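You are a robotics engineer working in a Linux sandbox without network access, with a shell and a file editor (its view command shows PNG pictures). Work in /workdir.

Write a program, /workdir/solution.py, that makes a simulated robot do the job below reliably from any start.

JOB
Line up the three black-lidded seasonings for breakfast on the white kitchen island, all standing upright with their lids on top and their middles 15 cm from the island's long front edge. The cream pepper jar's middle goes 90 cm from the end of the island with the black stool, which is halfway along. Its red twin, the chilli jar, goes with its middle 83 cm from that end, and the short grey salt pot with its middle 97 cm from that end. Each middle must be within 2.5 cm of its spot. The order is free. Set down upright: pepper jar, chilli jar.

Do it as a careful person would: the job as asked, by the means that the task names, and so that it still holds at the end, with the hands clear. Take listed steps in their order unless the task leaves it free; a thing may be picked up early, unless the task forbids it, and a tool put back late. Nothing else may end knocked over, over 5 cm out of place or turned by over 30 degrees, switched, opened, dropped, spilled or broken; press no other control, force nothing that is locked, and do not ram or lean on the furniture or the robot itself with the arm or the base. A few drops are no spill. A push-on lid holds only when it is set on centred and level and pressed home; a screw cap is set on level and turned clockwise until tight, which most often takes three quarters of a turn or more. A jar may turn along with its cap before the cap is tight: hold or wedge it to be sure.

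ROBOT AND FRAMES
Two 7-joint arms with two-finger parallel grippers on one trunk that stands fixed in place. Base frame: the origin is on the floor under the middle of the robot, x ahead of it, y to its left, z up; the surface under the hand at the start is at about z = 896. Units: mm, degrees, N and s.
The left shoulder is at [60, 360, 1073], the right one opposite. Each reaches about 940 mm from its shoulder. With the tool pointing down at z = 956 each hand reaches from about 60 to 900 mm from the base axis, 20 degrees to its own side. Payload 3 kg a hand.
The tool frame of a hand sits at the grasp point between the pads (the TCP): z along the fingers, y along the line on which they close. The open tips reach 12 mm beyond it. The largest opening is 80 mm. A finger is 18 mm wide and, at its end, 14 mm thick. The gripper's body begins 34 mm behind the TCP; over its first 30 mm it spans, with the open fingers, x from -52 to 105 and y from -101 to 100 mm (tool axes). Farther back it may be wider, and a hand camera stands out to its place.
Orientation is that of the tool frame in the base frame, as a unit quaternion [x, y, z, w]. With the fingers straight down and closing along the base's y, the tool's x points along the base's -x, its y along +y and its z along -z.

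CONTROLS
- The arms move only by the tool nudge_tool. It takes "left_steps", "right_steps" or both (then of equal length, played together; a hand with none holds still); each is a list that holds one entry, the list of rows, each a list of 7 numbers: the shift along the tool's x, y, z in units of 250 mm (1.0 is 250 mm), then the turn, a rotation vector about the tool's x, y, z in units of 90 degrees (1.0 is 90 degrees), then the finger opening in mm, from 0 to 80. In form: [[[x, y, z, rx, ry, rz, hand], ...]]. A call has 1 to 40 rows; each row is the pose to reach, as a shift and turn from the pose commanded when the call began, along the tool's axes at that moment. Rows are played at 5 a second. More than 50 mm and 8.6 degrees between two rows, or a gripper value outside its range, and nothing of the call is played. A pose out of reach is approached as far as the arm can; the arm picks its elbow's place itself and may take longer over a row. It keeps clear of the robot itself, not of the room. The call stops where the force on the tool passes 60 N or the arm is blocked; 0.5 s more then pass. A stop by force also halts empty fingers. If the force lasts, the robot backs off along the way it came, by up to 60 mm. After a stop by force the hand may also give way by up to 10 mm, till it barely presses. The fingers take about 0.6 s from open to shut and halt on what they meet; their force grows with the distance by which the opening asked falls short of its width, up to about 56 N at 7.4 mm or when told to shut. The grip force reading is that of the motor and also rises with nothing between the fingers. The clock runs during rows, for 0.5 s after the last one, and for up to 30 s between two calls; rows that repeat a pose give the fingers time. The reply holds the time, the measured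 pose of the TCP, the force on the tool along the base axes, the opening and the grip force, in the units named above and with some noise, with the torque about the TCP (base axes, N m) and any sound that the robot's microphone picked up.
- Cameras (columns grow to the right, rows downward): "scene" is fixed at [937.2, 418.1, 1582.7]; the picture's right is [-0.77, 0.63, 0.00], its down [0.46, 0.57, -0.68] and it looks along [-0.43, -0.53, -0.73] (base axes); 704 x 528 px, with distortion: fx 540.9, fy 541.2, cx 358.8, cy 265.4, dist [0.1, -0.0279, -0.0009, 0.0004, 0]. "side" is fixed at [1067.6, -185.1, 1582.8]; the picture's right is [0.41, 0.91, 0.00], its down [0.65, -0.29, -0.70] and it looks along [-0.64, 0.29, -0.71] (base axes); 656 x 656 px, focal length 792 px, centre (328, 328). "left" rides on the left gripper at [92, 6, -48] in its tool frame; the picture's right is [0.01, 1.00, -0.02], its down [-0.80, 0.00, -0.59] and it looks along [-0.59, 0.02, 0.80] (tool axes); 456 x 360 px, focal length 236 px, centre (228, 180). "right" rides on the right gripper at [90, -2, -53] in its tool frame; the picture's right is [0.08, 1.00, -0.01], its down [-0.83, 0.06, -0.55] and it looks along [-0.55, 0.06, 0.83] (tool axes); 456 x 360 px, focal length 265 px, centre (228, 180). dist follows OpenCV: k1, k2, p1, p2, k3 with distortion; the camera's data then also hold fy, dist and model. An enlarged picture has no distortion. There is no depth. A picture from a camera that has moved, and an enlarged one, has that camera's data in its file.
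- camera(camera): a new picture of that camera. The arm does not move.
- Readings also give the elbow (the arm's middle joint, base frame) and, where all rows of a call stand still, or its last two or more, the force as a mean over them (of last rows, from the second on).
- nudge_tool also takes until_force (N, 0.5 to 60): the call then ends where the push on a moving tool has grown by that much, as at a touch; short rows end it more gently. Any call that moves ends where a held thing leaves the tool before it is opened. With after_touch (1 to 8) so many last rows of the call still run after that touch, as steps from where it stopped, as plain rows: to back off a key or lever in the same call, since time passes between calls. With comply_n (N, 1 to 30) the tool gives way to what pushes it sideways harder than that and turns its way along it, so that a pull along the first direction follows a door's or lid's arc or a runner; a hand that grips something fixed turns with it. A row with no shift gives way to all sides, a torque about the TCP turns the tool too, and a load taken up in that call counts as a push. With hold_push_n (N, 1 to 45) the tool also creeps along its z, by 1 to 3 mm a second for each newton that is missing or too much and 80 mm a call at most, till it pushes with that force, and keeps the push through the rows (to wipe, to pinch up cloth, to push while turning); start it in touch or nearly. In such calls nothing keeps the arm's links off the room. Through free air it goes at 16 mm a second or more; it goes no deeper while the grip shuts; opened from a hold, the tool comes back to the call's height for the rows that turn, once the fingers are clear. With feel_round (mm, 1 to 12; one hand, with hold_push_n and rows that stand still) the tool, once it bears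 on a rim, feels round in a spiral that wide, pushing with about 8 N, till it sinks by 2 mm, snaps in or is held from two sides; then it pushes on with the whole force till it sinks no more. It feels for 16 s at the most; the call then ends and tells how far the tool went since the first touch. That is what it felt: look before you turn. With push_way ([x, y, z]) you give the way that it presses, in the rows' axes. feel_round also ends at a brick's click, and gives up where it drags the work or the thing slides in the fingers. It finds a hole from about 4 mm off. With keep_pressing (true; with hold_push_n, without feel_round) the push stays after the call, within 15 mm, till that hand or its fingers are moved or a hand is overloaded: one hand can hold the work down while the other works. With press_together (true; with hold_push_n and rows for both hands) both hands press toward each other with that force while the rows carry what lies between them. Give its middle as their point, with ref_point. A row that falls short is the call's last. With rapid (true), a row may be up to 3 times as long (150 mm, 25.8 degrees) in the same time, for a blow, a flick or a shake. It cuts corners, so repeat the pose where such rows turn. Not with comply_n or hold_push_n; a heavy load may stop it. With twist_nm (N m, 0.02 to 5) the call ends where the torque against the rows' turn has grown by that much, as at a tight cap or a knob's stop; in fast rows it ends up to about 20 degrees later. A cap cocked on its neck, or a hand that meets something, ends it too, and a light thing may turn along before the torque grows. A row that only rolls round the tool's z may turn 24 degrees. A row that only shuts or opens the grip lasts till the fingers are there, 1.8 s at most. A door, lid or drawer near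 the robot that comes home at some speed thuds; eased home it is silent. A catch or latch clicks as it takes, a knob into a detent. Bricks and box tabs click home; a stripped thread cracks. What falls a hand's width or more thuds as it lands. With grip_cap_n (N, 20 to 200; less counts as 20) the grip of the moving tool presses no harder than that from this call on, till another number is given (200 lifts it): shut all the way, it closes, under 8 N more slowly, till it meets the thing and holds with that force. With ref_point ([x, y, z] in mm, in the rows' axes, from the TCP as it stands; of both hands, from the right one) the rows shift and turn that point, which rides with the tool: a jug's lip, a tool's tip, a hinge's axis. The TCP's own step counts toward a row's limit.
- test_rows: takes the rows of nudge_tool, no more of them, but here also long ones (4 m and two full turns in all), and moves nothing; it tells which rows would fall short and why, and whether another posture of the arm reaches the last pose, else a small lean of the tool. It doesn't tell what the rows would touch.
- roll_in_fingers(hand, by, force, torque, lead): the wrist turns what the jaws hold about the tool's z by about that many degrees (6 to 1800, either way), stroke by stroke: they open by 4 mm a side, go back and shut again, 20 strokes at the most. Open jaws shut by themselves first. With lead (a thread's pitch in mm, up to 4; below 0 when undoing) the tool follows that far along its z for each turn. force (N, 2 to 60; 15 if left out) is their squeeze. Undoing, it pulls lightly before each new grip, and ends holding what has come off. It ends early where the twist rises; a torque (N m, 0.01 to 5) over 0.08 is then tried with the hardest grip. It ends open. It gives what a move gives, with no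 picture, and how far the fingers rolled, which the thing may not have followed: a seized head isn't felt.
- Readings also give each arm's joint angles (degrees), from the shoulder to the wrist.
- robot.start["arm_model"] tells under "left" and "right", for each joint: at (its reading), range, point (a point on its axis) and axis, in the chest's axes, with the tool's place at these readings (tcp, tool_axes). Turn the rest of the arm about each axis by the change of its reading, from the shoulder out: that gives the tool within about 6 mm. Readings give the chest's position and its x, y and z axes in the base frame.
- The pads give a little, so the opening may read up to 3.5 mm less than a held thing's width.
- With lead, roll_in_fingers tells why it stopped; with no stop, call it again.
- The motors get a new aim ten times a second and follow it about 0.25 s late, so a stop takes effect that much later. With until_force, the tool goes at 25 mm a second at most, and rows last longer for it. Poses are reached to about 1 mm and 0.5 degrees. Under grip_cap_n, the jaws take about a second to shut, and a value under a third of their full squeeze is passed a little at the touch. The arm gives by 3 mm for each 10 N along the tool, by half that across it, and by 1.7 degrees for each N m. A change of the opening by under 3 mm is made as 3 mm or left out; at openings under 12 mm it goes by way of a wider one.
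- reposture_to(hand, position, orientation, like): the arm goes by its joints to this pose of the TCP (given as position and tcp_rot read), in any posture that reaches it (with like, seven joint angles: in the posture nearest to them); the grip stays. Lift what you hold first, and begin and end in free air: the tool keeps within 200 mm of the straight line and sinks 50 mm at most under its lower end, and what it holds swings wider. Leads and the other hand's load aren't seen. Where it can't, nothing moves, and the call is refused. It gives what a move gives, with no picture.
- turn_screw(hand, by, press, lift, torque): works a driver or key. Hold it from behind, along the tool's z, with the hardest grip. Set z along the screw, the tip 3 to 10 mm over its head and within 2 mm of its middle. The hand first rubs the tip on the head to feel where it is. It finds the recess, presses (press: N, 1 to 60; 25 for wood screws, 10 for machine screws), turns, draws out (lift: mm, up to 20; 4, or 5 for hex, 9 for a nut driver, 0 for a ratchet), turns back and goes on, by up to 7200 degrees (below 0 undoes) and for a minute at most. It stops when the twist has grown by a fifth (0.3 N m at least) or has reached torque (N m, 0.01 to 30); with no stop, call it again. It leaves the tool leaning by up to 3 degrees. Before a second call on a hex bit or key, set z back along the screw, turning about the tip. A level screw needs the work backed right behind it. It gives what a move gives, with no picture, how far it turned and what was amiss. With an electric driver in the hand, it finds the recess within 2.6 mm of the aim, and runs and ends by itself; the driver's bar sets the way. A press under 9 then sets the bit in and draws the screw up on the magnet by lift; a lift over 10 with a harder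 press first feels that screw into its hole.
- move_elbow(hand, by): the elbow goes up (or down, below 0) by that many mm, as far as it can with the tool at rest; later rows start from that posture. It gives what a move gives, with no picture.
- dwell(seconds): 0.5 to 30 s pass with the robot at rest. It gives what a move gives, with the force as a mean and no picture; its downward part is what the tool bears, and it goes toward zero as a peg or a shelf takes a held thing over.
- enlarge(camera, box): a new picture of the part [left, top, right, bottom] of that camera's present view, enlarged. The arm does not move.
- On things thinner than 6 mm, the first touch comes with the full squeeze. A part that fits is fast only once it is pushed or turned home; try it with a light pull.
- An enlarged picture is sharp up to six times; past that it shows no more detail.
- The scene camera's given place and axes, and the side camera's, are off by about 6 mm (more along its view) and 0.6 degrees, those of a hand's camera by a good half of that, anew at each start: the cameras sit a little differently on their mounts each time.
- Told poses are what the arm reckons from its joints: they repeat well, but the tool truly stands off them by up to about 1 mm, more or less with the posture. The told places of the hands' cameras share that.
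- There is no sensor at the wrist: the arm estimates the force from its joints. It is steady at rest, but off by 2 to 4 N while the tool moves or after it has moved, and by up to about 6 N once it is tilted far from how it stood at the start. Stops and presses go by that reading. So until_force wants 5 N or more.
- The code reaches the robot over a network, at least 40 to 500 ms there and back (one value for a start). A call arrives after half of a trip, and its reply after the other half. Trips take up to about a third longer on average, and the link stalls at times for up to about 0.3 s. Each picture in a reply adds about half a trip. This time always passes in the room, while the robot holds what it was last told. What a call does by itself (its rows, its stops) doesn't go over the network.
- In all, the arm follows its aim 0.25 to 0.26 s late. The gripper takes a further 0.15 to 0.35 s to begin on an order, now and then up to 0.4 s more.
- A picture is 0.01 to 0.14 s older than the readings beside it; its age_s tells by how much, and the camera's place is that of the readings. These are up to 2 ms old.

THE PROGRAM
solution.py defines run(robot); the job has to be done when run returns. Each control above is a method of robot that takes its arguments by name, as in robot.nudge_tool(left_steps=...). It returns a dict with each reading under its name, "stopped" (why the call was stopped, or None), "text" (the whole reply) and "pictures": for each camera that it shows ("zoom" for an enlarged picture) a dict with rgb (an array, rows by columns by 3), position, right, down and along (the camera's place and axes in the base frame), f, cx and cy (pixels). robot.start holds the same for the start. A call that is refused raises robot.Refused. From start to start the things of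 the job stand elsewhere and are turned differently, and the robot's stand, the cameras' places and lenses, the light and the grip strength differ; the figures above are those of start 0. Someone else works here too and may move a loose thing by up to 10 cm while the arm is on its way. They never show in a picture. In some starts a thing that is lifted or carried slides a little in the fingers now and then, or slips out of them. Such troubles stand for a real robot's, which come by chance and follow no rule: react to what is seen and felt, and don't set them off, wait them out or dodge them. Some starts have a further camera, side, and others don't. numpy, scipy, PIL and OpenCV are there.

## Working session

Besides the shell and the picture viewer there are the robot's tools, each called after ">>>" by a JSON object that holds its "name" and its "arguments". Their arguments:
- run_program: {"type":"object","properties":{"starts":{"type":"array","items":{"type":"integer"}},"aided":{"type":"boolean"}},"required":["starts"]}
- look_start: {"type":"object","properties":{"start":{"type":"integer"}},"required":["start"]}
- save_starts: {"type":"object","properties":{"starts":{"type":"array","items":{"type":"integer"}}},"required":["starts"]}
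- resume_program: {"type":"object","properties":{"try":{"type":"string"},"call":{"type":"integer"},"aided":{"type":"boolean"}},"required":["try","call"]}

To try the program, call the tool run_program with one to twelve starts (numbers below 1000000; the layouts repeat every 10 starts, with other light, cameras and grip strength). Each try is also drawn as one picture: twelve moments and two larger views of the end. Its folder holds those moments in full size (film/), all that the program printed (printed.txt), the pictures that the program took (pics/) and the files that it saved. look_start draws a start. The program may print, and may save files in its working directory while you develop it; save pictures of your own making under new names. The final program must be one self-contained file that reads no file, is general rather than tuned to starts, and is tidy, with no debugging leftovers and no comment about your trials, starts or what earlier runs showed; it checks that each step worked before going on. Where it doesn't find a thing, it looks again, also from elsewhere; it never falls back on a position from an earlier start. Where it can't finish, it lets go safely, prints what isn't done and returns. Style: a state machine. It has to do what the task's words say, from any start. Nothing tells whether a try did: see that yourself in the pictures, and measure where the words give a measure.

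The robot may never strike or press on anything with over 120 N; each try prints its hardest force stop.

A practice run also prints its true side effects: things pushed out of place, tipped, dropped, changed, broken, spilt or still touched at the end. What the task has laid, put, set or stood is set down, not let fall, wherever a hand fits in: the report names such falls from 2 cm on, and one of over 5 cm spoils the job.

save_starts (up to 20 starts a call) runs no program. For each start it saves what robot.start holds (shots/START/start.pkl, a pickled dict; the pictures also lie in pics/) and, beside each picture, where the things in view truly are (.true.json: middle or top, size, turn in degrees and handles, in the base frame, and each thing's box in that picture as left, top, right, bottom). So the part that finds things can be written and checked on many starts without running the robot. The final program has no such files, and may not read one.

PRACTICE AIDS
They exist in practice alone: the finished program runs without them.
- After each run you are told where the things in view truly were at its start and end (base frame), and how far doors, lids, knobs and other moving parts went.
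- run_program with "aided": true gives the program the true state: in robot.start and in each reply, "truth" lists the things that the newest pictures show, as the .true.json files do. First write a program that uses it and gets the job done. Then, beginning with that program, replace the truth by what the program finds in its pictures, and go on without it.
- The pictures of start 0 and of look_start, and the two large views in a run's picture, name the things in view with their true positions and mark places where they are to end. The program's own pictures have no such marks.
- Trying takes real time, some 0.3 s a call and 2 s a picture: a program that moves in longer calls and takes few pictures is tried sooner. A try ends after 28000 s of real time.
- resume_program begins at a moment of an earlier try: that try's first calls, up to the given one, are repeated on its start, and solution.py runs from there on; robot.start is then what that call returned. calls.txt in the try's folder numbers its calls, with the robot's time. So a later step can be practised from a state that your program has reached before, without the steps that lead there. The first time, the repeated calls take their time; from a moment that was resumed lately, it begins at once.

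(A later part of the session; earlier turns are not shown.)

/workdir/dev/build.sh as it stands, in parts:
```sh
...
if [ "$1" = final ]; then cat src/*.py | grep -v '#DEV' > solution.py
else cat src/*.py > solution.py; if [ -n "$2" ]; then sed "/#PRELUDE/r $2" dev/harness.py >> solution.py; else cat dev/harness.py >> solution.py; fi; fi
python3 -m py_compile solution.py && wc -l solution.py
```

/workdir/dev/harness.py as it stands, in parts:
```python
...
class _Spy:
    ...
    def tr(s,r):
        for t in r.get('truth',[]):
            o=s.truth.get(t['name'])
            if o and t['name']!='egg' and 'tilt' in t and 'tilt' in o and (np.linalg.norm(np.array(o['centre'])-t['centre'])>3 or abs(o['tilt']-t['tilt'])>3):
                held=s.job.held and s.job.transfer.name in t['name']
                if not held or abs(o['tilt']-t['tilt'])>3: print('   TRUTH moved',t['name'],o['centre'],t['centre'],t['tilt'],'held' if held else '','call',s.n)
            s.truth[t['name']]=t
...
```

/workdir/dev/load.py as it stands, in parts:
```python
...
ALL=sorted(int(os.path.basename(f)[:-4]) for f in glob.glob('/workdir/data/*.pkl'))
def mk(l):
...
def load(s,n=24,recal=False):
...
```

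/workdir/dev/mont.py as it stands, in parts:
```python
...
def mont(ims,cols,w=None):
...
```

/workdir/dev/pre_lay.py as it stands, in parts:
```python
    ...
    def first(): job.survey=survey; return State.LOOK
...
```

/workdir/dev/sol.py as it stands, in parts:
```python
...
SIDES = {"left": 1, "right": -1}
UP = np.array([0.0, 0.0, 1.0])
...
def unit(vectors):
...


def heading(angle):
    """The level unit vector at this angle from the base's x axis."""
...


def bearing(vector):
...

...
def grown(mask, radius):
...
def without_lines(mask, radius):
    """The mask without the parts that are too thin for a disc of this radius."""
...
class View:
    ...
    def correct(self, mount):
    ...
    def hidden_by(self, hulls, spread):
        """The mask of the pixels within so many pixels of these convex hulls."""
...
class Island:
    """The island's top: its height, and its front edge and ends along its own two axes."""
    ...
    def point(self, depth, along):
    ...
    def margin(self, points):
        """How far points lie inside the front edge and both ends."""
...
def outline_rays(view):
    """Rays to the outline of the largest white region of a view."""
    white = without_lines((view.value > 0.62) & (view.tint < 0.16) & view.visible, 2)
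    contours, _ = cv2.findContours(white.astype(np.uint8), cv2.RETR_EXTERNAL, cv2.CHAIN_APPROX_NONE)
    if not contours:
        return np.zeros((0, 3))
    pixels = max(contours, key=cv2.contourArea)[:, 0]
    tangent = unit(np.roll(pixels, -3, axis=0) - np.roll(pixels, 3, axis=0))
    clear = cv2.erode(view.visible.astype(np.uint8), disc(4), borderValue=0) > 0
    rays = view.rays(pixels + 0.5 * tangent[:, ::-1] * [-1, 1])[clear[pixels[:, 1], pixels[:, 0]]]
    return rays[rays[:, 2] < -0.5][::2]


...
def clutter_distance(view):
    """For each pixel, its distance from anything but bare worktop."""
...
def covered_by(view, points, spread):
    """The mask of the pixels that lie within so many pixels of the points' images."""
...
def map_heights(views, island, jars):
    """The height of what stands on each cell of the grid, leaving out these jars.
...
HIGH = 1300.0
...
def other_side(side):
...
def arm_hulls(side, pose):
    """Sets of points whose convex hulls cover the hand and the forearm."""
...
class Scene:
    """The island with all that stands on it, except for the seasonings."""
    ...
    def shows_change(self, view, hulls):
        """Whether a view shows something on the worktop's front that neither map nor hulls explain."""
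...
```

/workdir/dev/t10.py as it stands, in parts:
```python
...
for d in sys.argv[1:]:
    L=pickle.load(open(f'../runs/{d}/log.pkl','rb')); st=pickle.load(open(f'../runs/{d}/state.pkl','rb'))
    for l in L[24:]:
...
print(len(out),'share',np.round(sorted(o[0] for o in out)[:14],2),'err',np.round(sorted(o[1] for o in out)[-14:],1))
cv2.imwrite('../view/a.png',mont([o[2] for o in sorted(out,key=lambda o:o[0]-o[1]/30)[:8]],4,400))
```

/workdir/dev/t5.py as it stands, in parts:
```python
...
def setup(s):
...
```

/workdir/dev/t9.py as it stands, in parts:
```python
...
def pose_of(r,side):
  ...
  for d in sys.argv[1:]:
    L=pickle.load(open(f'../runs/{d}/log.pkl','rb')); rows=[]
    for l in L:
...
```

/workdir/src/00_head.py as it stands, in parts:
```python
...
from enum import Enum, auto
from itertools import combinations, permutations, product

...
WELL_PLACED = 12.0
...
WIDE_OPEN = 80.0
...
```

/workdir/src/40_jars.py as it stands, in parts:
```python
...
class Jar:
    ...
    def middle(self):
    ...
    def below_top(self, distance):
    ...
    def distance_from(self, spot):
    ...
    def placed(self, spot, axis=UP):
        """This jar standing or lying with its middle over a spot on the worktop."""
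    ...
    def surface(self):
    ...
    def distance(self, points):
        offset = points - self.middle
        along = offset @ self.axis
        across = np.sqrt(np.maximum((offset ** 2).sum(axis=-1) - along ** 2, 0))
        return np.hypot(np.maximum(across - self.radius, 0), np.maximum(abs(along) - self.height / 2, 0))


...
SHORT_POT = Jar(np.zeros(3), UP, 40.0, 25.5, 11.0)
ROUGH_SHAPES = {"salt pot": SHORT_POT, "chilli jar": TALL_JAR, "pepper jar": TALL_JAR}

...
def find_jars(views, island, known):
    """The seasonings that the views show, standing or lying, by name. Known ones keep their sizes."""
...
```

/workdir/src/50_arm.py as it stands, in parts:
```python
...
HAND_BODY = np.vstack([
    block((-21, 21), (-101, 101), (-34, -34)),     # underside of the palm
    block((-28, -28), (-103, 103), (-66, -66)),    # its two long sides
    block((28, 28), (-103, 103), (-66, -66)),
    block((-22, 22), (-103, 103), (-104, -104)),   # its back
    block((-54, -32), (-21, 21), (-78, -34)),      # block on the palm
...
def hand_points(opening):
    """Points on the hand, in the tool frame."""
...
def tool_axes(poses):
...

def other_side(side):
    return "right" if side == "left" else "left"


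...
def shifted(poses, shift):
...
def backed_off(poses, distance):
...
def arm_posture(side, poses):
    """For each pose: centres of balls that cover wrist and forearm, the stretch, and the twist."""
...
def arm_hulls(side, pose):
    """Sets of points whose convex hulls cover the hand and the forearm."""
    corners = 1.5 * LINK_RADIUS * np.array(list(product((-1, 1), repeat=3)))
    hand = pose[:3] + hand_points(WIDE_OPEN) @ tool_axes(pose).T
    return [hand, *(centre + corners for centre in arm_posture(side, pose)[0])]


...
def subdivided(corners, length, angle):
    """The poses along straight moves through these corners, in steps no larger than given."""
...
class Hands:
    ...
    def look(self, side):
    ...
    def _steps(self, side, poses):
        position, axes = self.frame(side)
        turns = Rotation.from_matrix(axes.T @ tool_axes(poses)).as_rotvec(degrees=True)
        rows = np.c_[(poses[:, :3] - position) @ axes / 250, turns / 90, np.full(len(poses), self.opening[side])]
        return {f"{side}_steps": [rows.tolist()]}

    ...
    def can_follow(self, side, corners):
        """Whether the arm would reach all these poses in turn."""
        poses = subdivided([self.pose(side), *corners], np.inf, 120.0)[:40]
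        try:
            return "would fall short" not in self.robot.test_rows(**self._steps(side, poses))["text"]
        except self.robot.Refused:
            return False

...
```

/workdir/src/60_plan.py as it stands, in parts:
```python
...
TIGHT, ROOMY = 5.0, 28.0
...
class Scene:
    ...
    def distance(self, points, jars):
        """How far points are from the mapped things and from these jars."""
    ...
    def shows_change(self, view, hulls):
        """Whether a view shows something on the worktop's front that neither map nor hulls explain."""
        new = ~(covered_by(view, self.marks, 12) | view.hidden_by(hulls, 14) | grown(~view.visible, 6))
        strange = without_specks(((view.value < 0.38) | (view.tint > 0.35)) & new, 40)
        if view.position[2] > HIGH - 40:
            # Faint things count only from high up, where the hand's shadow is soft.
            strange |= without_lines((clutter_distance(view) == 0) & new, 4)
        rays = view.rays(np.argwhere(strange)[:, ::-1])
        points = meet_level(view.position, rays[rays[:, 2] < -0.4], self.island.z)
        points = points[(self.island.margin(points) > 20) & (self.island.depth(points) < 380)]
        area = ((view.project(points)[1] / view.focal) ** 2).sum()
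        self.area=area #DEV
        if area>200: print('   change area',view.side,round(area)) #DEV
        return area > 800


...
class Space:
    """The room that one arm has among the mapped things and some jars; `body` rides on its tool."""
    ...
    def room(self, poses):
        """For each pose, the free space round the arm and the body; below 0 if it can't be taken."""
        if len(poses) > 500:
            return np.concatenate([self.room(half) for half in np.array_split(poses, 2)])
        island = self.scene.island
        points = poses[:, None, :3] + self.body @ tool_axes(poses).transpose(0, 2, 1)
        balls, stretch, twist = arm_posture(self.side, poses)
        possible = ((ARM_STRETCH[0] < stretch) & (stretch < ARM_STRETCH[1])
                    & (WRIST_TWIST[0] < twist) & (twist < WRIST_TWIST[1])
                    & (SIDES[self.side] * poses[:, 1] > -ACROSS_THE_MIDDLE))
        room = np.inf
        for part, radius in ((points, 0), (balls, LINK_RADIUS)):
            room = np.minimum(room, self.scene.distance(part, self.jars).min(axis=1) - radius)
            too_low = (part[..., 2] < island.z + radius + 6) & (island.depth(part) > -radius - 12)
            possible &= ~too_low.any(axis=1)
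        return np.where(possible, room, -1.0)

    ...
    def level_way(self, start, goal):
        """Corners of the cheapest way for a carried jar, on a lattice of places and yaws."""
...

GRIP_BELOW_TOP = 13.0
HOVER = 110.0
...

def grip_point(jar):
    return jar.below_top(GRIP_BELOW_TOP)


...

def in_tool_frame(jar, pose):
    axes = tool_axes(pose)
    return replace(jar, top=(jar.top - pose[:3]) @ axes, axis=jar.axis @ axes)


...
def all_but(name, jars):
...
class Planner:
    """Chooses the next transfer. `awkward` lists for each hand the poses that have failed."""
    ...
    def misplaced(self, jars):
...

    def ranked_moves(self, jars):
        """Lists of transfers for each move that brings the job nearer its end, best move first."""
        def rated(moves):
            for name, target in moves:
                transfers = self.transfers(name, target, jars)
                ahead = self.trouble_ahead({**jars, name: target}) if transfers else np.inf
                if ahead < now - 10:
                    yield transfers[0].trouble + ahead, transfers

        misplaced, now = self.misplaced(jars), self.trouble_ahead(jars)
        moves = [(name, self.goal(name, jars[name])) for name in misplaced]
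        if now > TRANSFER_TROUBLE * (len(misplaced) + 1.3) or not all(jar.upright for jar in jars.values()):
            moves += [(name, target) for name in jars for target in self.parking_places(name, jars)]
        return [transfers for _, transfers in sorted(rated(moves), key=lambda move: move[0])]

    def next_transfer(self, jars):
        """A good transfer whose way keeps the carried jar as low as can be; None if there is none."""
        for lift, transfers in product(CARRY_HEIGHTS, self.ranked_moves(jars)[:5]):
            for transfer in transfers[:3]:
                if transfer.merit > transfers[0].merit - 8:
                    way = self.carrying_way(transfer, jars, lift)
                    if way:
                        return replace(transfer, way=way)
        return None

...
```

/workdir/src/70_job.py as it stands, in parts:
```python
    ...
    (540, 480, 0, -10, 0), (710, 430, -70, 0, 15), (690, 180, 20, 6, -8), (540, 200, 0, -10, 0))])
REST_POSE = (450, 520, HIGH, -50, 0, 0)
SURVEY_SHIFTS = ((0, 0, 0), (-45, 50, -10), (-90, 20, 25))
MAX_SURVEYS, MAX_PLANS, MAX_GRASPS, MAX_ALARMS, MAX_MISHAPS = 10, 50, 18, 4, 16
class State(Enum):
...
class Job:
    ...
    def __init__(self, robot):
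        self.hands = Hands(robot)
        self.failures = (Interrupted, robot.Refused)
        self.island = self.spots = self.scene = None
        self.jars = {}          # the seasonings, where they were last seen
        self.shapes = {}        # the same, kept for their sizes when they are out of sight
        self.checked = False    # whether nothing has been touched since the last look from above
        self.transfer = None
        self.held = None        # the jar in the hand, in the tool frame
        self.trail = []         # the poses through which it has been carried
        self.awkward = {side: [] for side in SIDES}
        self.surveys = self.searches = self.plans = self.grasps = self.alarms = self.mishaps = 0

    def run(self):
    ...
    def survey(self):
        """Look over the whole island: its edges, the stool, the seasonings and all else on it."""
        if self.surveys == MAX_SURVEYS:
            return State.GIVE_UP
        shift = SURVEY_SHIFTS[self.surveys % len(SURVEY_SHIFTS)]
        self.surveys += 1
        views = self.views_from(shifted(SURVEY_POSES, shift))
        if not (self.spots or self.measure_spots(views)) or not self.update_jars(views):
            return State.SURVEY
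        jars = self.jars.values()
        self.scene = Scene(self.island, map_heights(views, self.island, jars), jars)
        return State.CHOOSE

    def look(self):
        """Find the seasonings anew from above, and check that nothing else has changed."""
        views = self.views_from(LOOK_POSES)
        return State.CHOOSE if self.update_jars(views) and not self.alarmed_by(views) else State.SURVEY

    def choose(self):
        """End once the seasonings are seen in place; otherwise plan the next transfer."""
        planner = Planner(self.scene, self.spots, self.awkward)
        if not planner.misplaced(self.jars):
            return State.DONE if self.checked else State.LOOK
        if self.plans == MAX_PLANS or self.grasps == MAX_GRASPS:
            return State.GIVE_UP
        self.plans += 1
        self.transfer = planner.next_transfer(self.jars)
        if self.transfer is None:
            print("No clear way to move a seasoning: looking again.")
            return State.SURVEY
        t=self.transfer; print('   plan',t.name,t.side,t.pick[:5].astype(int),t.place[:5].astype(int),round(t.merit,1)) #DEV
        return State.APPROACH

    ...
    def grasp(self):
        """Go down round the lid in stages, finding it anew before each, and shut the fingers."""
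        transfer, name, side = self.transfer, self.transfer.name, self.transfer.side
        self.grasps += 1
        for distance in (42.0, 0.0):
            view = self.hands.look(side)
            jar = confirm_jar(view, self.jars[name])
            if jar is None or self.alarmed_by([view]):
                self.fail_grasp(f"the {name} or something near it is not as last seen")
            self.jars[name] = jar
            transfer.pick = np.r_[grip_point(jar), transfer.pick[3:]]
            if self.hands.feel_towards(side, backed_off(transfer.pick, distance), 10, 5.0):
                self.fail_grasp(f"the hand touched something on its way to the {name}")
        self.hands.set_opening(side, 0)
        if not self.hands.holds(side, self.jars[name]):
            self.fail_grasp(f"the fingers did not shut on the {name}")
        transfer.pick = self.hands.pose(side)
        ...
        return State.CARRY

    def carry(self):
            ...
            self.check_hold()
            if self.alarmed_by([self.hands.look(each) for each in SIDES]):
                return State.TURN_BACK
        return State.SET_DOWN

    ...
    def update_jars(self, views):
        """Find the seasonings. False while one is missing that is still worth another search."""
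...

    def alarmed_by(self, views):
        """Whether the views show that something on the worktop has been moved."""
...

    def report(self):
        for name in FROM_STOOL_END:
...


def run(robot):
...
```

```bash
cd /workdir/dev && cat > t11.py <<'E'
from load import *
from t9 import pose_of
np.set_printoptions(suppress=True,linewidth=200)
d=sys.argv[1]; L=pickle.load(open(f'../runs/{d}/log.pkl','rb')); st=pickle.load(open(f'../runs/{d}/state.pkl','rb')); I=Island(**st['island'])
V=[mk(l) for l in L]
for v in V: v.correct(st['mounts'][v.side])
J=find_jars(V[:24],I,{}); S=Scene(I,map_heights(V[:24],I,J.values()),J.values()); ims=[]
for v,l in list(zip(V,L))[24:]:
    jars=[replace(j,top=np.array([t for m,t in l['truth'].items() if n in m][0]['centre'])+j.height/2*UP) for n,j in J.items()]
    o=other_side(v.side); p=pose_of(l['read'],o); hulls=[j.surface() for j in jars]+(arm_hulls(o,p) if p[2]<HIGH-40 else [])
    S.shows_change(v,hulls)
    if S.area>200:
        im=v.rgb[...,::-1].copy(); known=covered_by(v,S.marks,12)|v.hidden_by(hulls,14)|grown(~v.visible,6); ims.append((S.area,im.copy())); im[known]//=2; im[without_lines((clutter_distance(v)==0)&~known,4)]=(0,0,255); ims.append((S.area,im))
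ims.sort(key=lambda a:-a[0]); cv2.imwrite('../view/a.png',mont([i for _,i in ims[:8]],4,400))
E
python3 t11.py 010_start47; cat > t12.py <<'E'
from load import *
np.set_printoptions(suppress=True,linewidth=200)
TR={0:(690,18,896,1.6),1:(683,-22,894,0.4),2:(654,55,899,1.9),3:(705,29,893,3.9),4:(689,5,896,1.1),5:(709,117,896,5.9),6:(684,8,894,0.4),7:(687,-112,908,-7),8:(725,34,906,3.3),9:(646,-5,903,-0.3)}
def err(I,s):
    t=TR[s%10]; g=np.array(t[:3])+25*heading(t[3]); return (I.point(150,I.ends['left']-900)-g).round(1),round(I.ends['left']-I.ends['right']),round(I.turn-t[3],1)
if __name__=='__main__':
  for d in sys.argv[1:]:
    st=pickle.load(open(f'../runs/{d}/state.pkl','rb')); print(d,*err(Island(**st['island']),int(d[9:])),st['mounts']['left'].round(1),st['mounts']['right'].round(1))
E
python3 t12.py $(ls ../runs | grep -E '^0(07|08|10)')
```

```text
   change area right 2452
   change area right 1876
   change area right 292
007_start20 [0.7 1.7 0.9] 1800 -0.0 [ 1.5  2.8 -0.7  0.3 -0.2 -0.3] [ 2.  -1.5  0.5 -0.1  0.2 -0. ]
007_start24 [-1.2  0.3  0.2] 1800 0.0 [ 0.2 -0.4 -5.5 -0.1  0.2 -0.1] [ 0.8  1.4 -4.7  0.2  0.1  0.3]
008_start21 [-1.2 -1.5  1.2] 1798 0.1 [2.4 3.  3.5 0.1 0.  0.5] [ 4.4 -0.3 -1.   0.   0.2  0.1]
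008_start22 [ 0.4 -2.9 -0.6] 1798 -0.1 [ 1.2 -0.1  4.5  0.2 -0.2 -0.1] [ 2.5 -2.2 -1.3  0.1 -0.4 -0.1]
008_start23 [-1.4  3.7 -1.4] 1803 0.0 [ 1.4 -5.   1.4 -0.2  0.2 -0.3] [ 1.8  1.1 -0.9 -0.1  0.3  0.3]
008_start25 [-0.2  0.9  0.6] 1801 -0.1 [ 1.3  2.1 -2.5 -0.1  0.1 -0.2] [ 1.8 -1.2  3.7  0.2 -0.5  0. ]
008_start26 [-0.7 -0.   0.6] 1800 -0.2 [ 1.   2.1  0.4 -0.1 -0.1 -0.3] [ 3.3  1.6 -1.7  0.1 -0.1 -0.1]
008_start27 [-0.5  0.7  1.4] 1801 0.1 [-0.8 -4.2 -1.4  0.4  0.   0.3] [ 1.4  1.9 -1.3 -0.2 -0.   0.2]
008_start28 [-0.3 -1.7  1.1] 1797 -0.3 [-0.6 -2.5  3.3  0.  -0.3  0. ] [ 1.4 -0.  -2.6 -0.2  0.2  0.1]
008_start29 [-1.6  4.2 -3.4] 1804 0.2 [ 1.4  0.6 -2.3 -0.1 -0.3 -0. ] [-0.7 -3.   0.5  0.1 -0.   0. ]
010_start23 [-1.5  3.4  1. ] 1802 0.0 [ 1.5 -4.5  0.2 -0.2  0.2 -0.4] [ 1.7  2.1 -2.1 -0.   0.3  0.2]
010_start28 [-0.8 -0.8  1.5] 1798 -0.3 [-1.9 -0.2  1.3 -0.1 -0.4  0. ] [ 0.8 -0.2 -2.5 -0.2  0.2  0.1]
010_start40 [-0.2 -2.5  2.2] 1801 -0.0 [-2.9  1.9 -1.5  0.1  0.1  0.2] [ 0.3  2.9 -1.3  0.1 -0.3  0.2]
010_start41 [ 0. -1. -0.] 1800 -0.0 [ 2.3  0.  -4.2 -0.3 -0.  -0.1] [ 1.4 -0.6 -8.7 -0.1 -0.2 -0.1]
010_start42 [-2.1  5.2  3.2] 1805 0.0 [ 2.3  2.5  3.4  0.2 -0.3  0.4] [-1.6 -1.   3.6  0.  -0.5  0.6]
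010_start43 [ 0.3  1.2 -1.8] 1803 -0.0 [ 2.9  0.7  3.9 -0.3  0.   0. ] [-1.7 -0.4  2.3 -0.1  0.1  0.2]
010_start44 [-1.2 -1.9  1.1] 1799 -0.2 [-0.2  0.5  4.  -0.2  0.2 -0.6] [ 0.1  0.6  3.9 -0.4  0.1  0.1]
010_start45 [-0.7  1.6  1.4] 1800 -0.0 [ 5.  -0.6 -0.6  0.3 -0.1 -0.2] [ 3.3 -3.5  5.5  0.1  0.2 -0.1]
010_start46 [ 0.3 -2.3  1.1] 1801 -0.3 [ 3.1 -7.1 -9.6  0.2 -0.1 -0.1] [ 1.2 -3.9  0.8  0.3 -0.2  0.1]
010_start47 [ 0.1 -0.7 -0.7] 1800 0.0 [ 2.3 -0.3  0.7  0.2  0.2 -0.4] [-1.4  1.3 -3.6  0.4  0.2  0.4]
010_start48 [-2.4 -0.7  2.3] 1800 -0.2 [ 0.6  1.1 -3.1 -0.1  0.4 -0.1] [ 3.2  1.3 -1.6  0.1  0.2 -0.1]
010_start49 [ 0.1 -0.9 -1.3] 1800 0.1 [-0.3  2.2  4.8  0.2  0.1  0.3] [-0.7  2.1  4.5  0.2  0.1  0.3]
```

View /workdir/view/a.png

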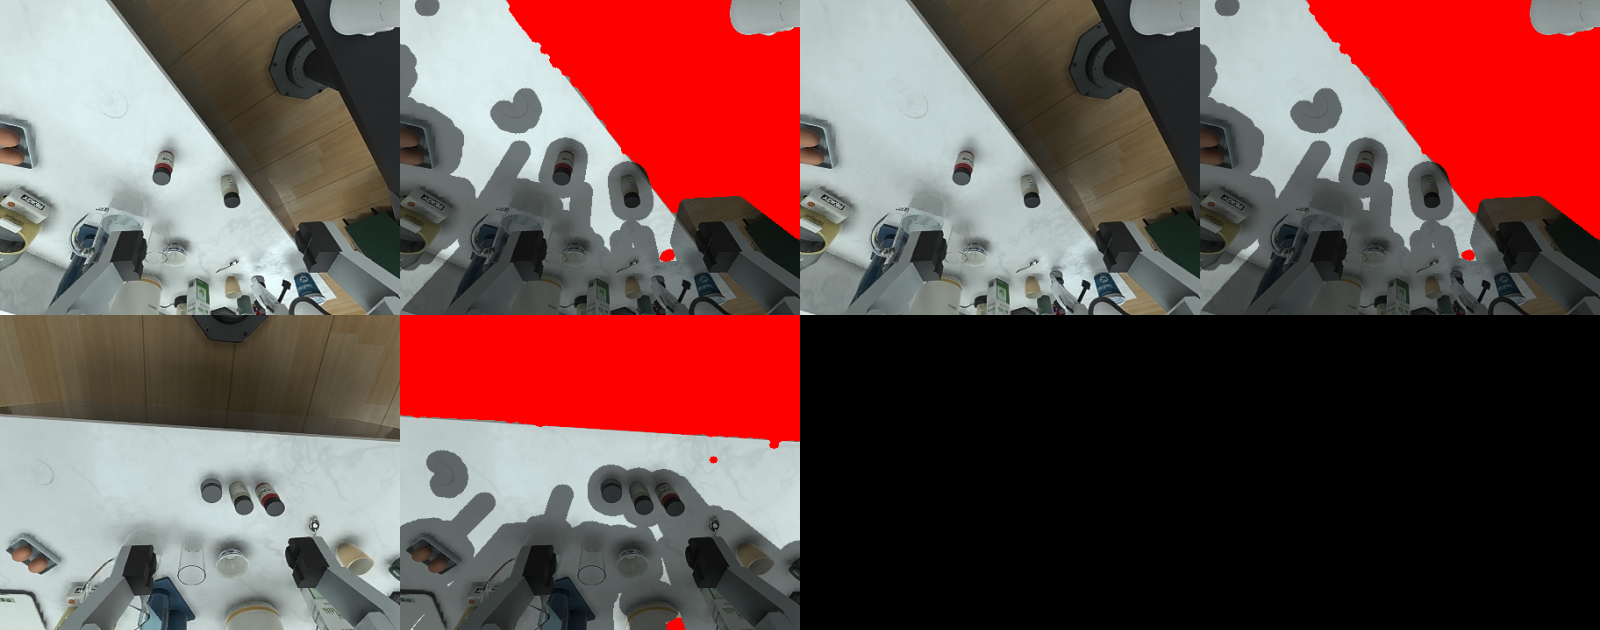

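```bash
cd /workdir && python3 - <<'E'
def sub(f,a,b,n=1):
    s=open(f).read(); assert a in s,(f,a); open(f,'w').write(s.replace(a,b))
def between(f,a,b,new):
    s=open(f).read(); i=s.index(a); j=s.index(b,i); open(f,'w').write(s[:i]+new+s[j:])
sub('src/60_plan.py','rays[:, 2] < -0.4','rays[:, 2] < -0.5')
sub('src/60_plan.py','== 0) & new, 4)','== 0) & new, 5)')
f='src/70_job.py'
sub(f,'REST_POSE = (450, 520, HIGH, -50, 0, 0)','REST_POSE = (470, 500, HIGH, -55, 10, 0)')
sub(f,'''        self.transfer = None
''','''        self.outdated = False   # whether a view has shown something that the map doesn't hold
        self.transfer = None
''')
sub(f,'''jars), jars)
''','''jars), jars)
        self.outdated = False
''')
sub(f,'''        return State.CHOOSE if self.update_jars(views) and not self.alarmed_by(views) else State.SURVEY
''','''        if not self.update_jars(views):
            return State.SURVEY
        self.compare_with_map(views)
        return State.CHOOSE
''')
sub(f,'''        self.plans += 1
''','''        if self.outdated:
            return State.SURVEY
        self.plans += 1
''')
sub(f,'''            if jar is None or self.alarmed_by([view]):
''','''            if jar:
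                self.compare_with_map([view])
            if jar is None or self.outdated:
''')
sub(f,'''            if self.alarmed_by([self.hands.look(each) for each in SIDES]):
''','''            self.compare_with_map([self.hands.look(each) for each in SIDES])
            if self.outdated:
''')
between(f,'    def alarmed_by','    def report','''    def compare_with_map(self, views):
        """Mark the map as outdated if a view shows that something on the worktop has been moved."""
        def shows_change(view):
            side = other_side(view.side)
            pose = self.hands.pose(side)
            other_arm = arm_hulls(side, pose) if pose[2] < HIGH - 40 else []
            return self.scene.shows_change(view, other_arm + [jar.surface() for jar in self.jars.values()])

        if self.alarms < MAX_ALARMS and any(map(shows_change, views)):
            print("Something on the worktop seems to have been moved.")
            self.alarms += 1
            self.outdated = True

''')
f='src/50_arm.py'
sub(f,'''        rows = np.c_[(poses''','''        for before, turn in zip(turns, turns[1:]):
            # Rows are blended by their rotation vectors, so these must not flip at half a turn.
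            if np.linalg.norm(turn - before) > 180:
                turn -= 360 * unit(turn)
        rows = np.c_[(poses''')
sub(f,'np.inf, 120.0)[:40]','np.inf, 60.0)[:40]')
sub('dev/harness.py',"t['name']!='egg'","t['name'] not in('egg','coffee capsule')")
E
cd dev; cat > t13.py <<'E'
from t5 import *
import io,contextlib
from multiprocessing import Pool
def one(a):
    s,k,lying=a; S,J,spots,T=setup(s); rng=np.random.default_rng(s*100+k); I=S.island
    when=rng.integers(3); log=[]; hi=0; worst=99; note=''
    for step in range(12):
        P=Planner(S,spots,dict(left=[],right=[]))
        if not P.misplaced(J): return s,k,'ok',step,hi,worst,note
        with contextlib.redirect_stdout(io.StringIO()): t=P.next_transfer(J)
        if not t: return s,k,'FAIL',step,hi,worst,note
        if step>=when and not note and not(lying and t.name=='salt pot'):
            j=J[t.name]
            while True:
                if lying:
                    path=subdivided(t.way,6,1e9); p=path[rng.integers(len(path))][:3]; ax=heading(rng.uniform(0,360)); c=p+45*ax+np.cross(ax,UP)*rng.normal()*25; n=j.placed(np.r_[c[:2],I.z],ax)
                else: n=j.placed(np.r_[j.middle[:2],I.z]+rng.uniform(50,100)*heading(rng.uniform(0,360)))
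                if I.margin(n.middle)>28 and S.distance(n.surface(),all_but(t.name,J)).min()>(3 if lying else 10): break
            J[t.name]=n; note=f'{t.name} {n.middle[:2].astype(int)} {int(bearing(n.axis))} gap {S.distance(n.surface(),all_but(t.name,J)).min():.0f}'; continue
        hi=max(hi,round(max(p[2] for p in t.way)-max(t.pick[2],t.place[2]))); worst=min(worst,round(t.merit)); J[t.name]=t.target
    return s,k,'LOOP',step,hi,worst,note
if __name__=='__main__':
    cv2.setNumThreads(1); lying=int(sys.argv[1])
    with Pool(2) as p: R=p.map(one,[(s,k,lying) for s in ALL for k in range(int(sys.argv[2]))],1)
    print(len(R),'ok',sum(r[2]=='ok' for r in R),'steps',np.bincount([r[3] for r in R]))
    for r in R:
        if r[2]!='ok' or r[4]>90 or r[5]<0: print(*r)
E
export OMP_NUM_THREADS=1 OPENBLAS_NUM_THREADS=1; time python3 t13.py 0 12
```

```text
120 ok 118 steps [ 0  0  0  0 96 24]
23 9 FAIL 4 34 23 salt pot [908  12] 0 gap 17
23 11 FAIL 4 34 23 salt pot [884  42] 0 gap 24
28 9 ok 5 34 -22 chilli jar [ 900 -366] 0 gap 36
real	6m3.163s
user	11m49.909s
sys	0m7.275s
```

```bash
cd /workdir/dev; export OMP_NUM_THREADS=1 OPENBLAS_NUM_THREADS=1; time python3 t13.py 1 6
```

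```text
60 ok 40 steps [ 0  0  1 19  1 15 16  5  2  1]
20 1 FAIL 3 34 33 chilli jar [838 -77] 73 gap 22
21 5 FAIL 3 34 36 pepper jar [738   3] 49 gap 9
22 0 FAIL 3 48 36 pepper jar [742  89] 75 gap 48
22 1 FAIL 3 34 35 chilli jar [749  96] 51 gap 13
22 2 FAIL 3 48 37 pepper jar [ 635 -131] -161 gap 53
22 3 FAIL 3 48 37 pepper jar [700 -67] 173 gap 3
22 4 FAIL 3 48 36 pepper jar [762  77] -30 gap 12
22 5 FAIL 3 34 35 chilli jar [ 728 -199] -106 gap 25
23 0 ok 9 239 24 chilli jar [696  54] -145 gap 47
23 1 ok 7 130 10 chilli jar [682 120] 123 gap 48
24 0 FAIL 3 34 33 pepper jar [ 829 -122] -35 gap 8
24 1 FAIL 3 34 33 chilli jar [840 -51] 23 gap 18
24 2 FAIL 3 34 33 pepper jar [743  25] -175 gap 11
24 4 FAIL 3 34 33 chilli jar [828 -87] -40 gap 6
24 5 FAIL 3 34 33 pepper jar [ 818 -148] -57 gap 46
26 2 FAIL 3 34 35 pepper jar [ 812 -203] -102 gap 51
26 3 FAIL 3 34 35 pepper jar [841 -64] 47 gap 18
26 5 FAIL 2 34 35 chilli jar [732  36] -37 gap 42
27 1 FAIL 3 34 30 chilli jar [ 740 -416] 27 gap 36
28 0 FAIL 3 34 34 chilli jar [ 847 -106] -42 gap 42
28 1 FAIL 3 34 34 chilli jar [ 856 -274] 39 gap 25
28 5 FAIL 3 34 34 chilli jar [ 854 -194] 80 gap 61
real	7m41.566s
user	15m5.575s
sys	0m4.480s
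```

```bash
cd /workdir && cp -r src dev/src_v2 && python3 - <<'E'
def sub(f,a,b,n=1):
    s=open(f).read(); assert a in s,(f,a); open(f,'w').write(s.replace(a,b))
def between(f,a,b,new):
    s=open(f).read(); i=s.index(a); j=s.index(b,i) if b else len(s); open(f,'w').write(s[:i]+new+s[j:])
f='src/60_plan.py'
between(f,'GRIP_BELOW_TOP = 13.0',None,'''GRIP_DEPTH, SHALLOW_GRIP_DEPTH = 13.0, 4.0
HOVER = 110.0
CARRY_HEIGHTS = (34.0, 48.0, 80.0, 130.0, 240.0)
PITCHES = (0, 10, 20, 30, 40, 50, -10, -20, -30, -40, -50, -70)
TRANSFER_TROUBLE = 25.0


def opening_for(jar):
    return min(WIDE_OPEN, 2 * jar.radius + 24)


def as_held(jar, pose):
    """The jar in the tool frame, once the pads have squared it."""
    axis = unit(jar.axis @ tool_axes(pose) * [1, 0, 1])
    return replace(jar, top=axis * ((jar.top - pose[:3]) @ jar.axis), axis=axis)


def in_base_frame(held, pose):
    axes = tool_axes(pose)
    return replace(held, top=pose[:3] + axes @ held.top, axis=axes @ held.axis)


def all_but(name, jars):
    return tuple(jar for other, jar in jars.items() if other != name)


def ways_to_hold(jar):
    """Each pose that holds a jar, its hold (depth from the top, pitch against the jar) and its drawback."""
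    depths = {GRIP_DEPTH: 0, SHALLOW_GRIP_DEPTH: 8}
    if jar.upright:
        for depth, yaw, pitch in product(depths, range(-220, 221, 10), PITCHES):
            yield (*jar.below_top(depth), yaw, pitch, 0), (depth, pitch), depths[depth]
        return
    depths.update({jar.height / 2: 0, jar.height - GRIP_DEPTH: 2, jar.height - SHALLOW_GRIP_DEPTH: 8})
    for depth, half_turns, skew, pitch in product(depths, range(-2, 3), (0, -25, 25), PITCHES):
        pose = (*jar.below_top(depth), bearing(jar.axis) + 180 * half_turns + skew, pitch, 0)
        yield pose, (depth, pitch - 90 if half_turns % 2 else pitch + 90), depths[depth] + 0.8 * abs(skew)


@dataclass
class Transfer:
    """One pick and place: the jar as it is to end, the hand, its depth of grip and its two poses."""
    name: str
    target: Jar
    side: str
    depth: float
    pick: np.ndarray
    place: np.ndarray
    merit: float
    way: list = None

    @property
    def trouble(self):
        return TRANSFER_TROUBLE + min(max(ROOMY + 12 - self.merit, 0) ** 2 / 20, 300)


class Planner:
    """Chooses the next transfer. `awkward` lists for each hand the poses that have failed."""

    def __init__(self, scene, spots, awkward):
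        self.scene, self.spots, self.awkward = scene, spots, awkward
        self.grips = cache(self._grips)
        self.goals = {}

    def misplaced(self, jars):
        return [name for name, jar in jars.items()
                if not jar.upright or jar.distance_from(self.spots[name]) > WELL_PLACED]

    def goal(self, name, jar):
        return self.goals.setdefault(name, jar.placed(self.spots[name]))

    def effort(self, side, poses):
        """How unwelcome poses are: leaning, twisted, stretched, or like one that has failed."""
        _, stretch, twist = arm_posture(side, poses)
        lean = abs(poses[:, 4] - 4)
        failures = sum(np.linalg.norm(poses - failed, axis=1) < 40 for failed in self.awkward[side])
        return (0.05 * lean + 0.002 * lean ** 2 + 0.0002 * twist ** 2
                + 0.04 * np.maximum(stretch - 660, 0) + 15 * failures)

    def _grips(self, side, jar, others):
        """For each hold, the poses that can be reached and left, with their room and their effort."""
        poses, holds, drawbacks = map(np.array, zip(*ways_to_hold(jar)))
        space = Space(self.scene, side, hand_points(opening_for(jar)), others)
        room = np.where(jar.distance(carried_by(poses, HAND_BODY)).min(axis=1) > 2, np.inf, -1)
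        for distance in np.linspace(0, HOVER, 5):
            usable = room >= TIGHT
            if usable.any():
                room[usable] = np.minimum(room[usable], space.room(backed_off(poses[usable], distance)))
        effort = drawbacks + self.effort(side, poses) - 0.1 * np.minimum(room, 2 * ROOMY)
        grips = {}
        for hold in np.unique(holds[room >= TIGHT], axis=0):
            alike = (holds == hold).all(axis=1) & (room >= TIGHT)
            grips[tuple(hold)] = poses[alike], room[alike], effort[alike]
        return grips

    def transfers(self, name, target, jars):
        """The best transfer of a jar to a target for each hand and hold, best first."""
        transfers = []
        for side in SIDES:
            here, there = (self.grips(side, jar, all_but(name, jars)) for jar in (jars[name], target))
            for hold in sorted(here.keys() & there.keys()):
                (picks, places), rooms, efforts = zip(here[hold], there[hold])
                merit = (np.minimum(np.minimum.outer(*rooms), ROOMY) - np.add.outer(*efforts)
                         - 0.0003 * np.subtract.outer(picks[:, 3], places[:, 3]) ** 2)
                pick, place = np.unravel_index(merit.argmax(), merit.shape)
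                transfers.append(Transfer(name, target, side, hold[0], picks[pick], places[place], merit.max()))
        return sorted(transfers, key=lambda transfer: -transfer.merit)

    def jars_in_the_way(self, name, jars):
        """How many other jars would have to go before this one can be gripped at all."""
        others = all_but(name, jars)
        for count in range(len(others)):
            if any(self.grips(side, jars[name], left)
                   for side, left in product(SIDES, combinations(others, len(others) - count))):
                return count
        return len(others)

    def trouble_ahead(self, jars):
        """How hard it is to take the misplaced jars straight to their spots, in the best order."""
        def trouble(order):
            standing, total = dict(jars), 0.0
            for name in order:
                goal = self.goal(name, jars[name])
                transfers = self.transfers(name, goal, standing)
                if transfers:
                    total += transfers[0].trouble
                    standing[name] = goal
                else:
                    total += 500 * (1 + self.jars_in_the_way(name, standing))
            return total
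        return min(map(trouble, permutations(self.misplaced(jars))))

    def parking_places(self, name, jars):
        """Ways to put a jar down for a while, at free places away from the other jars' spots."""
        island, jar = self.scene.island, jars[name]
        middle = self.spots["pepper jar"] @ island.leftward
        places = np.array([island.point(depth, middle + along)
                           for depth in (70, 140, 210) for along in range(-480, 481, 60)])
        goals = tuple(self.goal(other, jars[other]) for other in jars if other != name)
        room = self.scene.distance(places, all_but(name, jars) + goals)
        merit = np.minimum(room, 150) - 0.2 * np.linalg.norm(places - jar.middle, axis=1)
        chosen = []
        for index in np.argsort(-merit):
            if room[index] > 60 and all(np.linalg.norm(places[index] - place) > 100 for place in chosen):
                chosen.append(places[index])
        axes = [UP] if jar.upright else [UP, island.leftward, -island.leftward, -island.inward]
        return [jar.placed(place, axis) for place, axis in product(chosen[:5], axes)]

    def ranked_moves(self, jars, parking):
        """Lists of transfers for each move that brings the job nearer its end, best move first."""
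        def rated(moves):
            for name, target in moves:
                transfers = self.transfers(name, target, jars)
                ahead = self.trouble_ahead({**jars, name: target}) if transfers else np.inf
                if ahead < now - 10:
                    yield transfers[0].trouble + ahead, transfers

        misplaced, now = self.misplaced(jars), self.trouble_ahead(jars)
        moves = [(name, self.goal(name, jars[name])) for name in misplaced]
        if now > TRANSFER_TROUBLE * (len(misplaced) + 1.3) or not all(jar.upright for jar in jars.values()):
            moves += [(name, target) for name in jars for target in self.parking_places(name, jars)]
        return [transfers for _, transfers in sorted(rated(moves), key=lambda move: move[0])]

    def next_transfer(self, jars):
        """A good transfer whose way keeps the carried jar as low as can be; None if there is none."""
        for lift, transfers in product(CARRY_HEIGHTS, self.ranked_moves(jars, True)[:8]):
            for transfer in transfers[:3]:
                if transfer.merit > transfers[0].merit - 8:
                    way = self.carrying_way(transfer, jars, lift)
                    if way:
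                        return replace(transfer, way=way)
        return None

    def carrying_way(self, transfer, jars, lift):
        """Corners of a way from above the pick to above the place, where a lying jar is stood up."""
        def clear_by(height, pose):
            lowest = in_base_frame(held, pose).surface()[:, 2].min()
            return shifted(pose, (self.scene.island.z + height - lowest) * UP)

        held = as_held(jars[transfer.name], transfer.pick)
        body = np.vstack([hand_points(2 * held.lid_radius), held.surface()])
        space = Space(self.scene, transfer.side, body, all_but(transfer.name, jars))
        arrival = np.r_[transfer.place[:4], transfer.pick[4:]]
        way = [clear_by(CARRY_HEIGHTS[0], transfer.pick),
               *space.level_way(clear_by(lift, transfer.pick), clear_by(lift, arrival)),
               *(clear_by(CARRY_HEIGHTS[0], pose) for pose in np.linspace(arrival, transfer.place, 4))]
        poses = subdivided(way, 6.0, 3.0)
        room = space.room(poses)
        print('   way',transfer.name,transfer.side,lift,len(way)-5,np.round([room[0],room.min(),room[-1]])) #DEV
        # A jar that starts out close to something only has to get away from it.
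        under_way = np.linalg.norm(poses - way[0], axis=1) > 25
        return way if (room[under_way] >= np.clip(room[[0, -1]].min() - 3, TIGHT, 2 * TIGHT)).all() else None


''')
sub(f,'def ranked_moves(self, jars, parking)','def ranked_moves(self, jars)'); sub(f,'ranked_moves(jars, True)','ranked_moves(jars)')
sub(f,'points = poses[:, None, :3] + self.body @ tool_axes(poses).transpose(0, 2, 1)','points = carried_by(poses, self.body)')
sub('src/50_arm.py','def other_side','''def carried_by(poses, points):
    """Where points of the tool frame are at each of these poses."""
    return poses[..., None, :3] + points @ np.swapaxes(tool_axes(poses), -1, -2)


def other_side''')
sub('src/50_arm.py','hand = pose[:3] + hand_points(WIDE_OPEN) @ tool_axes(pose).T','hand = carried_by(pose, hand_points(WIDE_OPEN))')
sub('src/00_head.py','from itertools','from functools import cache\nfrom itertools')
sub('src/70_job.py','grip_point(jar)','jar.below_top(transfer.depth)')
sub('src/70_job.py','in_tool_frame(','as_held(')
E
cd dev; export OMP_NUM_THREADS=1 OPENBLAS_NUM_THREADS=1; cat > t14.py <<'E'
from t13 import *
import cProfile,pstats
cProfile.run('print(one((22,0,1)))','/tmp/p'); pstats.Stats('/tmp/p').sort_stats('tottime').print_stats(8)
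E
python3 t14.py | cut -c1-150; python3 t5.py 22 29
```

```text
(22, 0, 'ok', 6, 48, -3, 'pepper jar [743  98] 75 gap 51')
Tue Jan  5 18:37:26 2027    /tmp/p

         4720076 function calls (4701021 primitive calls) in 48.139 seconds

   Ordered by: internal time
   List reduced from 418 to 8 due to restriction <8>

   ncalls  tottime  percall  cumtime  percall filename:lineno(function)
    33319   12.575    0.000   22.382    0.001 /workdir/dev/sol.py:440(distance)
   154040   10.808    0.000   10.808    0.000 {method 'reduce' of 'numpy.ufunc' objects}
    21382    7.650    0.000    7.778    0.000 /workdir/dev/sol.py:646(tool_axes)
    16266    4.804    0.000   24.916    0.002 /workdir/dev/sol.py:824(distance)
     8901    3.586    0.000    6.664    0.001 /workdir/dev/sol.py:650(carried_by)
   800332    1.073    0.000    2.186    0.000 /workdir/dev/sol.py:959(ways_to_hold)
      772    0.931    0.001   39.318    0.051 /workdir/dev/sol.py:1012(_grips)
   833717    0.923    0.000    0.923    0.000 /workdir/dev/sol.py:421(below_top)


START 22 3
   way salt pot left 34.0 2 [68. 48. 48.]
      [575 130 921 -50  10] [681 -17 921 -60  10] 37.1 2.9s
   way chilli jar right 34.0 9 [57.  8. 81.]
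   way chilli jar right 34.0 8 [55.  0. 79.]
   way chilli jar right 34.0 9 [64.  0. 78.]
   way pepper jar left 34.0 6 [54. 21. 21.]
      [ 652 -132  971 -110   10] [679  52 971 -90  10] 34.2 3.2s
   way chilli jar right 34.0 9 [48.  6. 25.]
   way chilli jar right 34.0 8 [54.  6. 25.]
   way chilli jar right 48.0 10 [48. 12. 25.]
      [ 763 -490  970    0   10] [677 122 970  50  10] 18.8 2.3s
START 29 3
   way pepper jar right 34.0 2 [100.  89. 112.]
      [ 636 -114  979   20    0] [ 588 -240  979   20    0] 38.7 22.5s
   way salt pot left 34.0 4 [21. 21. 70.]
      [560 409 929  20   0] [669 -70 929   0   0] 31.1 3.3s
   way chilli jar right 34.0 4 [42. 30. 90.]
      [ 758 -281  978  -40   10] [669  69 978 -10  10] 35.9 1.4s
   way pepper jar right 34.0 5 [138.  21.  21.]
      [ 588 -240  979   50   10] [669   0 979  70  10] 35.2 0.6s
```

```bash
cd /workdir && python3 - <<'E'
def sub(f,a,b,n=1):
    s=open(f).read(); assert a in s,(f,a); open(f,'w').write(s.replace(a,b))
sub('src/40_jars.py','''        across = np.sqrt(np.maximum((offset ** 2).sum(axis=-1) - along ** 2, 0))
        return np.hypot(np.maximum(across - self.radius, 0), np.maximum(abs(along) - self.height / 2, 0))
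''','''        across = np.sqrt(abs(np.einsum("...i,...i", offset, offset) - along ** 2))
        beside, beyond = np.maximum(across - self.radius, 0), np.maximum(abs(along) - self.height / 2, 0)
        return np.sqrt(beside ** 2 + beyond ** 2)
''')
E
cd dev; export OMP_NUM_THREADS=1 OPENBLAS_NUM_THREADS=1; (time python3 t13.py 1 6; time python3 t13.py 0 12) > /tmp/stress.txt 2>&1; cat /tmp/stress.txt
```

```text
Still running in the background as job /tmp/bash_jobs.1000/d2f8560df905 (pid 3570).
```

```bash
cat /tmp/stress.txt
```

```text
60 ok 52 steps [ 6  0  0  0  5 12 32  3  1  0  1]
20 1 ok 6 35 -29 chilli jar [838 -77] 73 gap 22
21 3 ok 6 35 -7 pepper jar [671 -52] -131 gap 4
21 5 ok 6 35 -2 pepper jar [738   3] 49 gap 9
22 0 ok 6 48 -3 pepper jar [743  98] 75 gap 51
22 5 FAIL 5 34 -36 chilli jar [ 726 -204] -106 gap 17
23 0 FAIL 4 34 16 chilli jar [696  54] -145 gap 47
23 1 ok 8 239 -7 chilli jar [682 120] 123 gap 48
24 1 ok 6 35 -6 chilli jar [840 -51] 23 gap 18
24 5 ok 6 35 -8 pepper jar [ 819 -156] -57 gap 48
26 0 ok 5 35 -25 pepper jar [783 -69] -88 gap 24
26 3 ok 6 35 -17 pepper jar [841 -69] 47 gap 18
26 5 ok 6 35 -8 pepper jar [768 -50] 128 gap 8
27 0 FAIL 0 0 99 
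27 1 FAIL 0 0 99 
27 2 FAIL 0 0 99 
27 3 FAIL 0 0 99 
27 4 FAIL 0 0 99 
27 5 FAIL 0 0 99 
28 0 ok 6 36 -35 chilli jar [ 847 -106] -42 gap 42
28 1 ok 6 35 -3 chilli jar [ 856 -274] 39 gap 25
28 5 ok 6 36 -42 chilli jar [ 854 -194] 80 gap 61

real	16m43.138s
user	32m39.464s
sys	0m5.148s
120 ok 106 steps [12  0  0  0 85 23]
23 9 FAIL 4 34 17 salt pot [908  12] 0 gap 17
23 11 FAIL 4 34 17 salt pot [884  42] 0 gap 24
27 0 FAIL 0 0 99 
27 1 FAIL 0 0 99 
27 2 FAIL 0 0 99 
27 3 FAIL 0 0 99 
27 4 FAIL 0 0 99 
27 5 FAIL 0 0 99 
27 6 FAIL 0 0 99 
27 7 FAIL 0 0 99 
27 8 FAIL 0 0 99 
27 9 FAIL 0 0 99 
27 10 FAIL 0 0 99 
27 11 FAIL 0 0 99 
28 9 ok 5 34 -17 chilli jar [ 900 -366] 0 gap 36

real	9m59.568s
user	19m31.119s
sys	0m7.037s
```

```bash
cd /workdir/dev; cat > t15.py <<'E'
from t5 import *
S,J,spots,T=setup(27); P=Planner(S,spots,dict(left=[],right=[]))
print(P.trouble_ahead(J))
for n,j in J.items():
    print(n,j, len(P.transfers(n,P.goal(n,j),J)),[(len(P.grips(s,j,all_but(n,J))),len(P.grips(s,P.goal(n,j),all_but(n,J)))) for s in SIDES])
P.next_transfer(J)
E
python3 t15.py | head -14
```

```text
81.60643805342032
salt pot Jar(top=array([820.67714537, 238.09783488, 946.65435795]), axis=array([0., 0., 1.]), height=np.float64(37.21518561185848), lid_radius=np.float64(25.66832870264275), lid_depth=np.float64(10.36379520026348)) 10 [(15, 10), (0, 16)]
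chilli jar Jar(top=array([ 656.94415147, -437.47999518, 1000.65120884]), axis=array([0., 0., 1.]), height=np.float64(91.21203650265709), lid_radius=np.float64(20.394550255627195), lid_depth=np.float64(17.24082120910082)) 24 [(0, 22), (24, 24)]
pepper jar Jar(top=array([ 585.46985865, -259.74629736, 1000.73969572]), axis=array([0., 0., 1.]), height=np.float64(91.30052337872253), lid_radius=np.float64(20.3770610166744), lid_depth=np.float64(17.55231276725272)) 44 [(20, 22), (24, 24)]
   way salt pot left 34.0 5 [32. -1. -1.]
   way salt pot left 48.0 3 [32. -1. -1.]
   way salt pot left 80.0 3 [32. -1. -1.]
   way salt pot left 130.0 3 [32. -1. -1.]
   way salt pot left 240.0 3 [32. -1. -1.]
```

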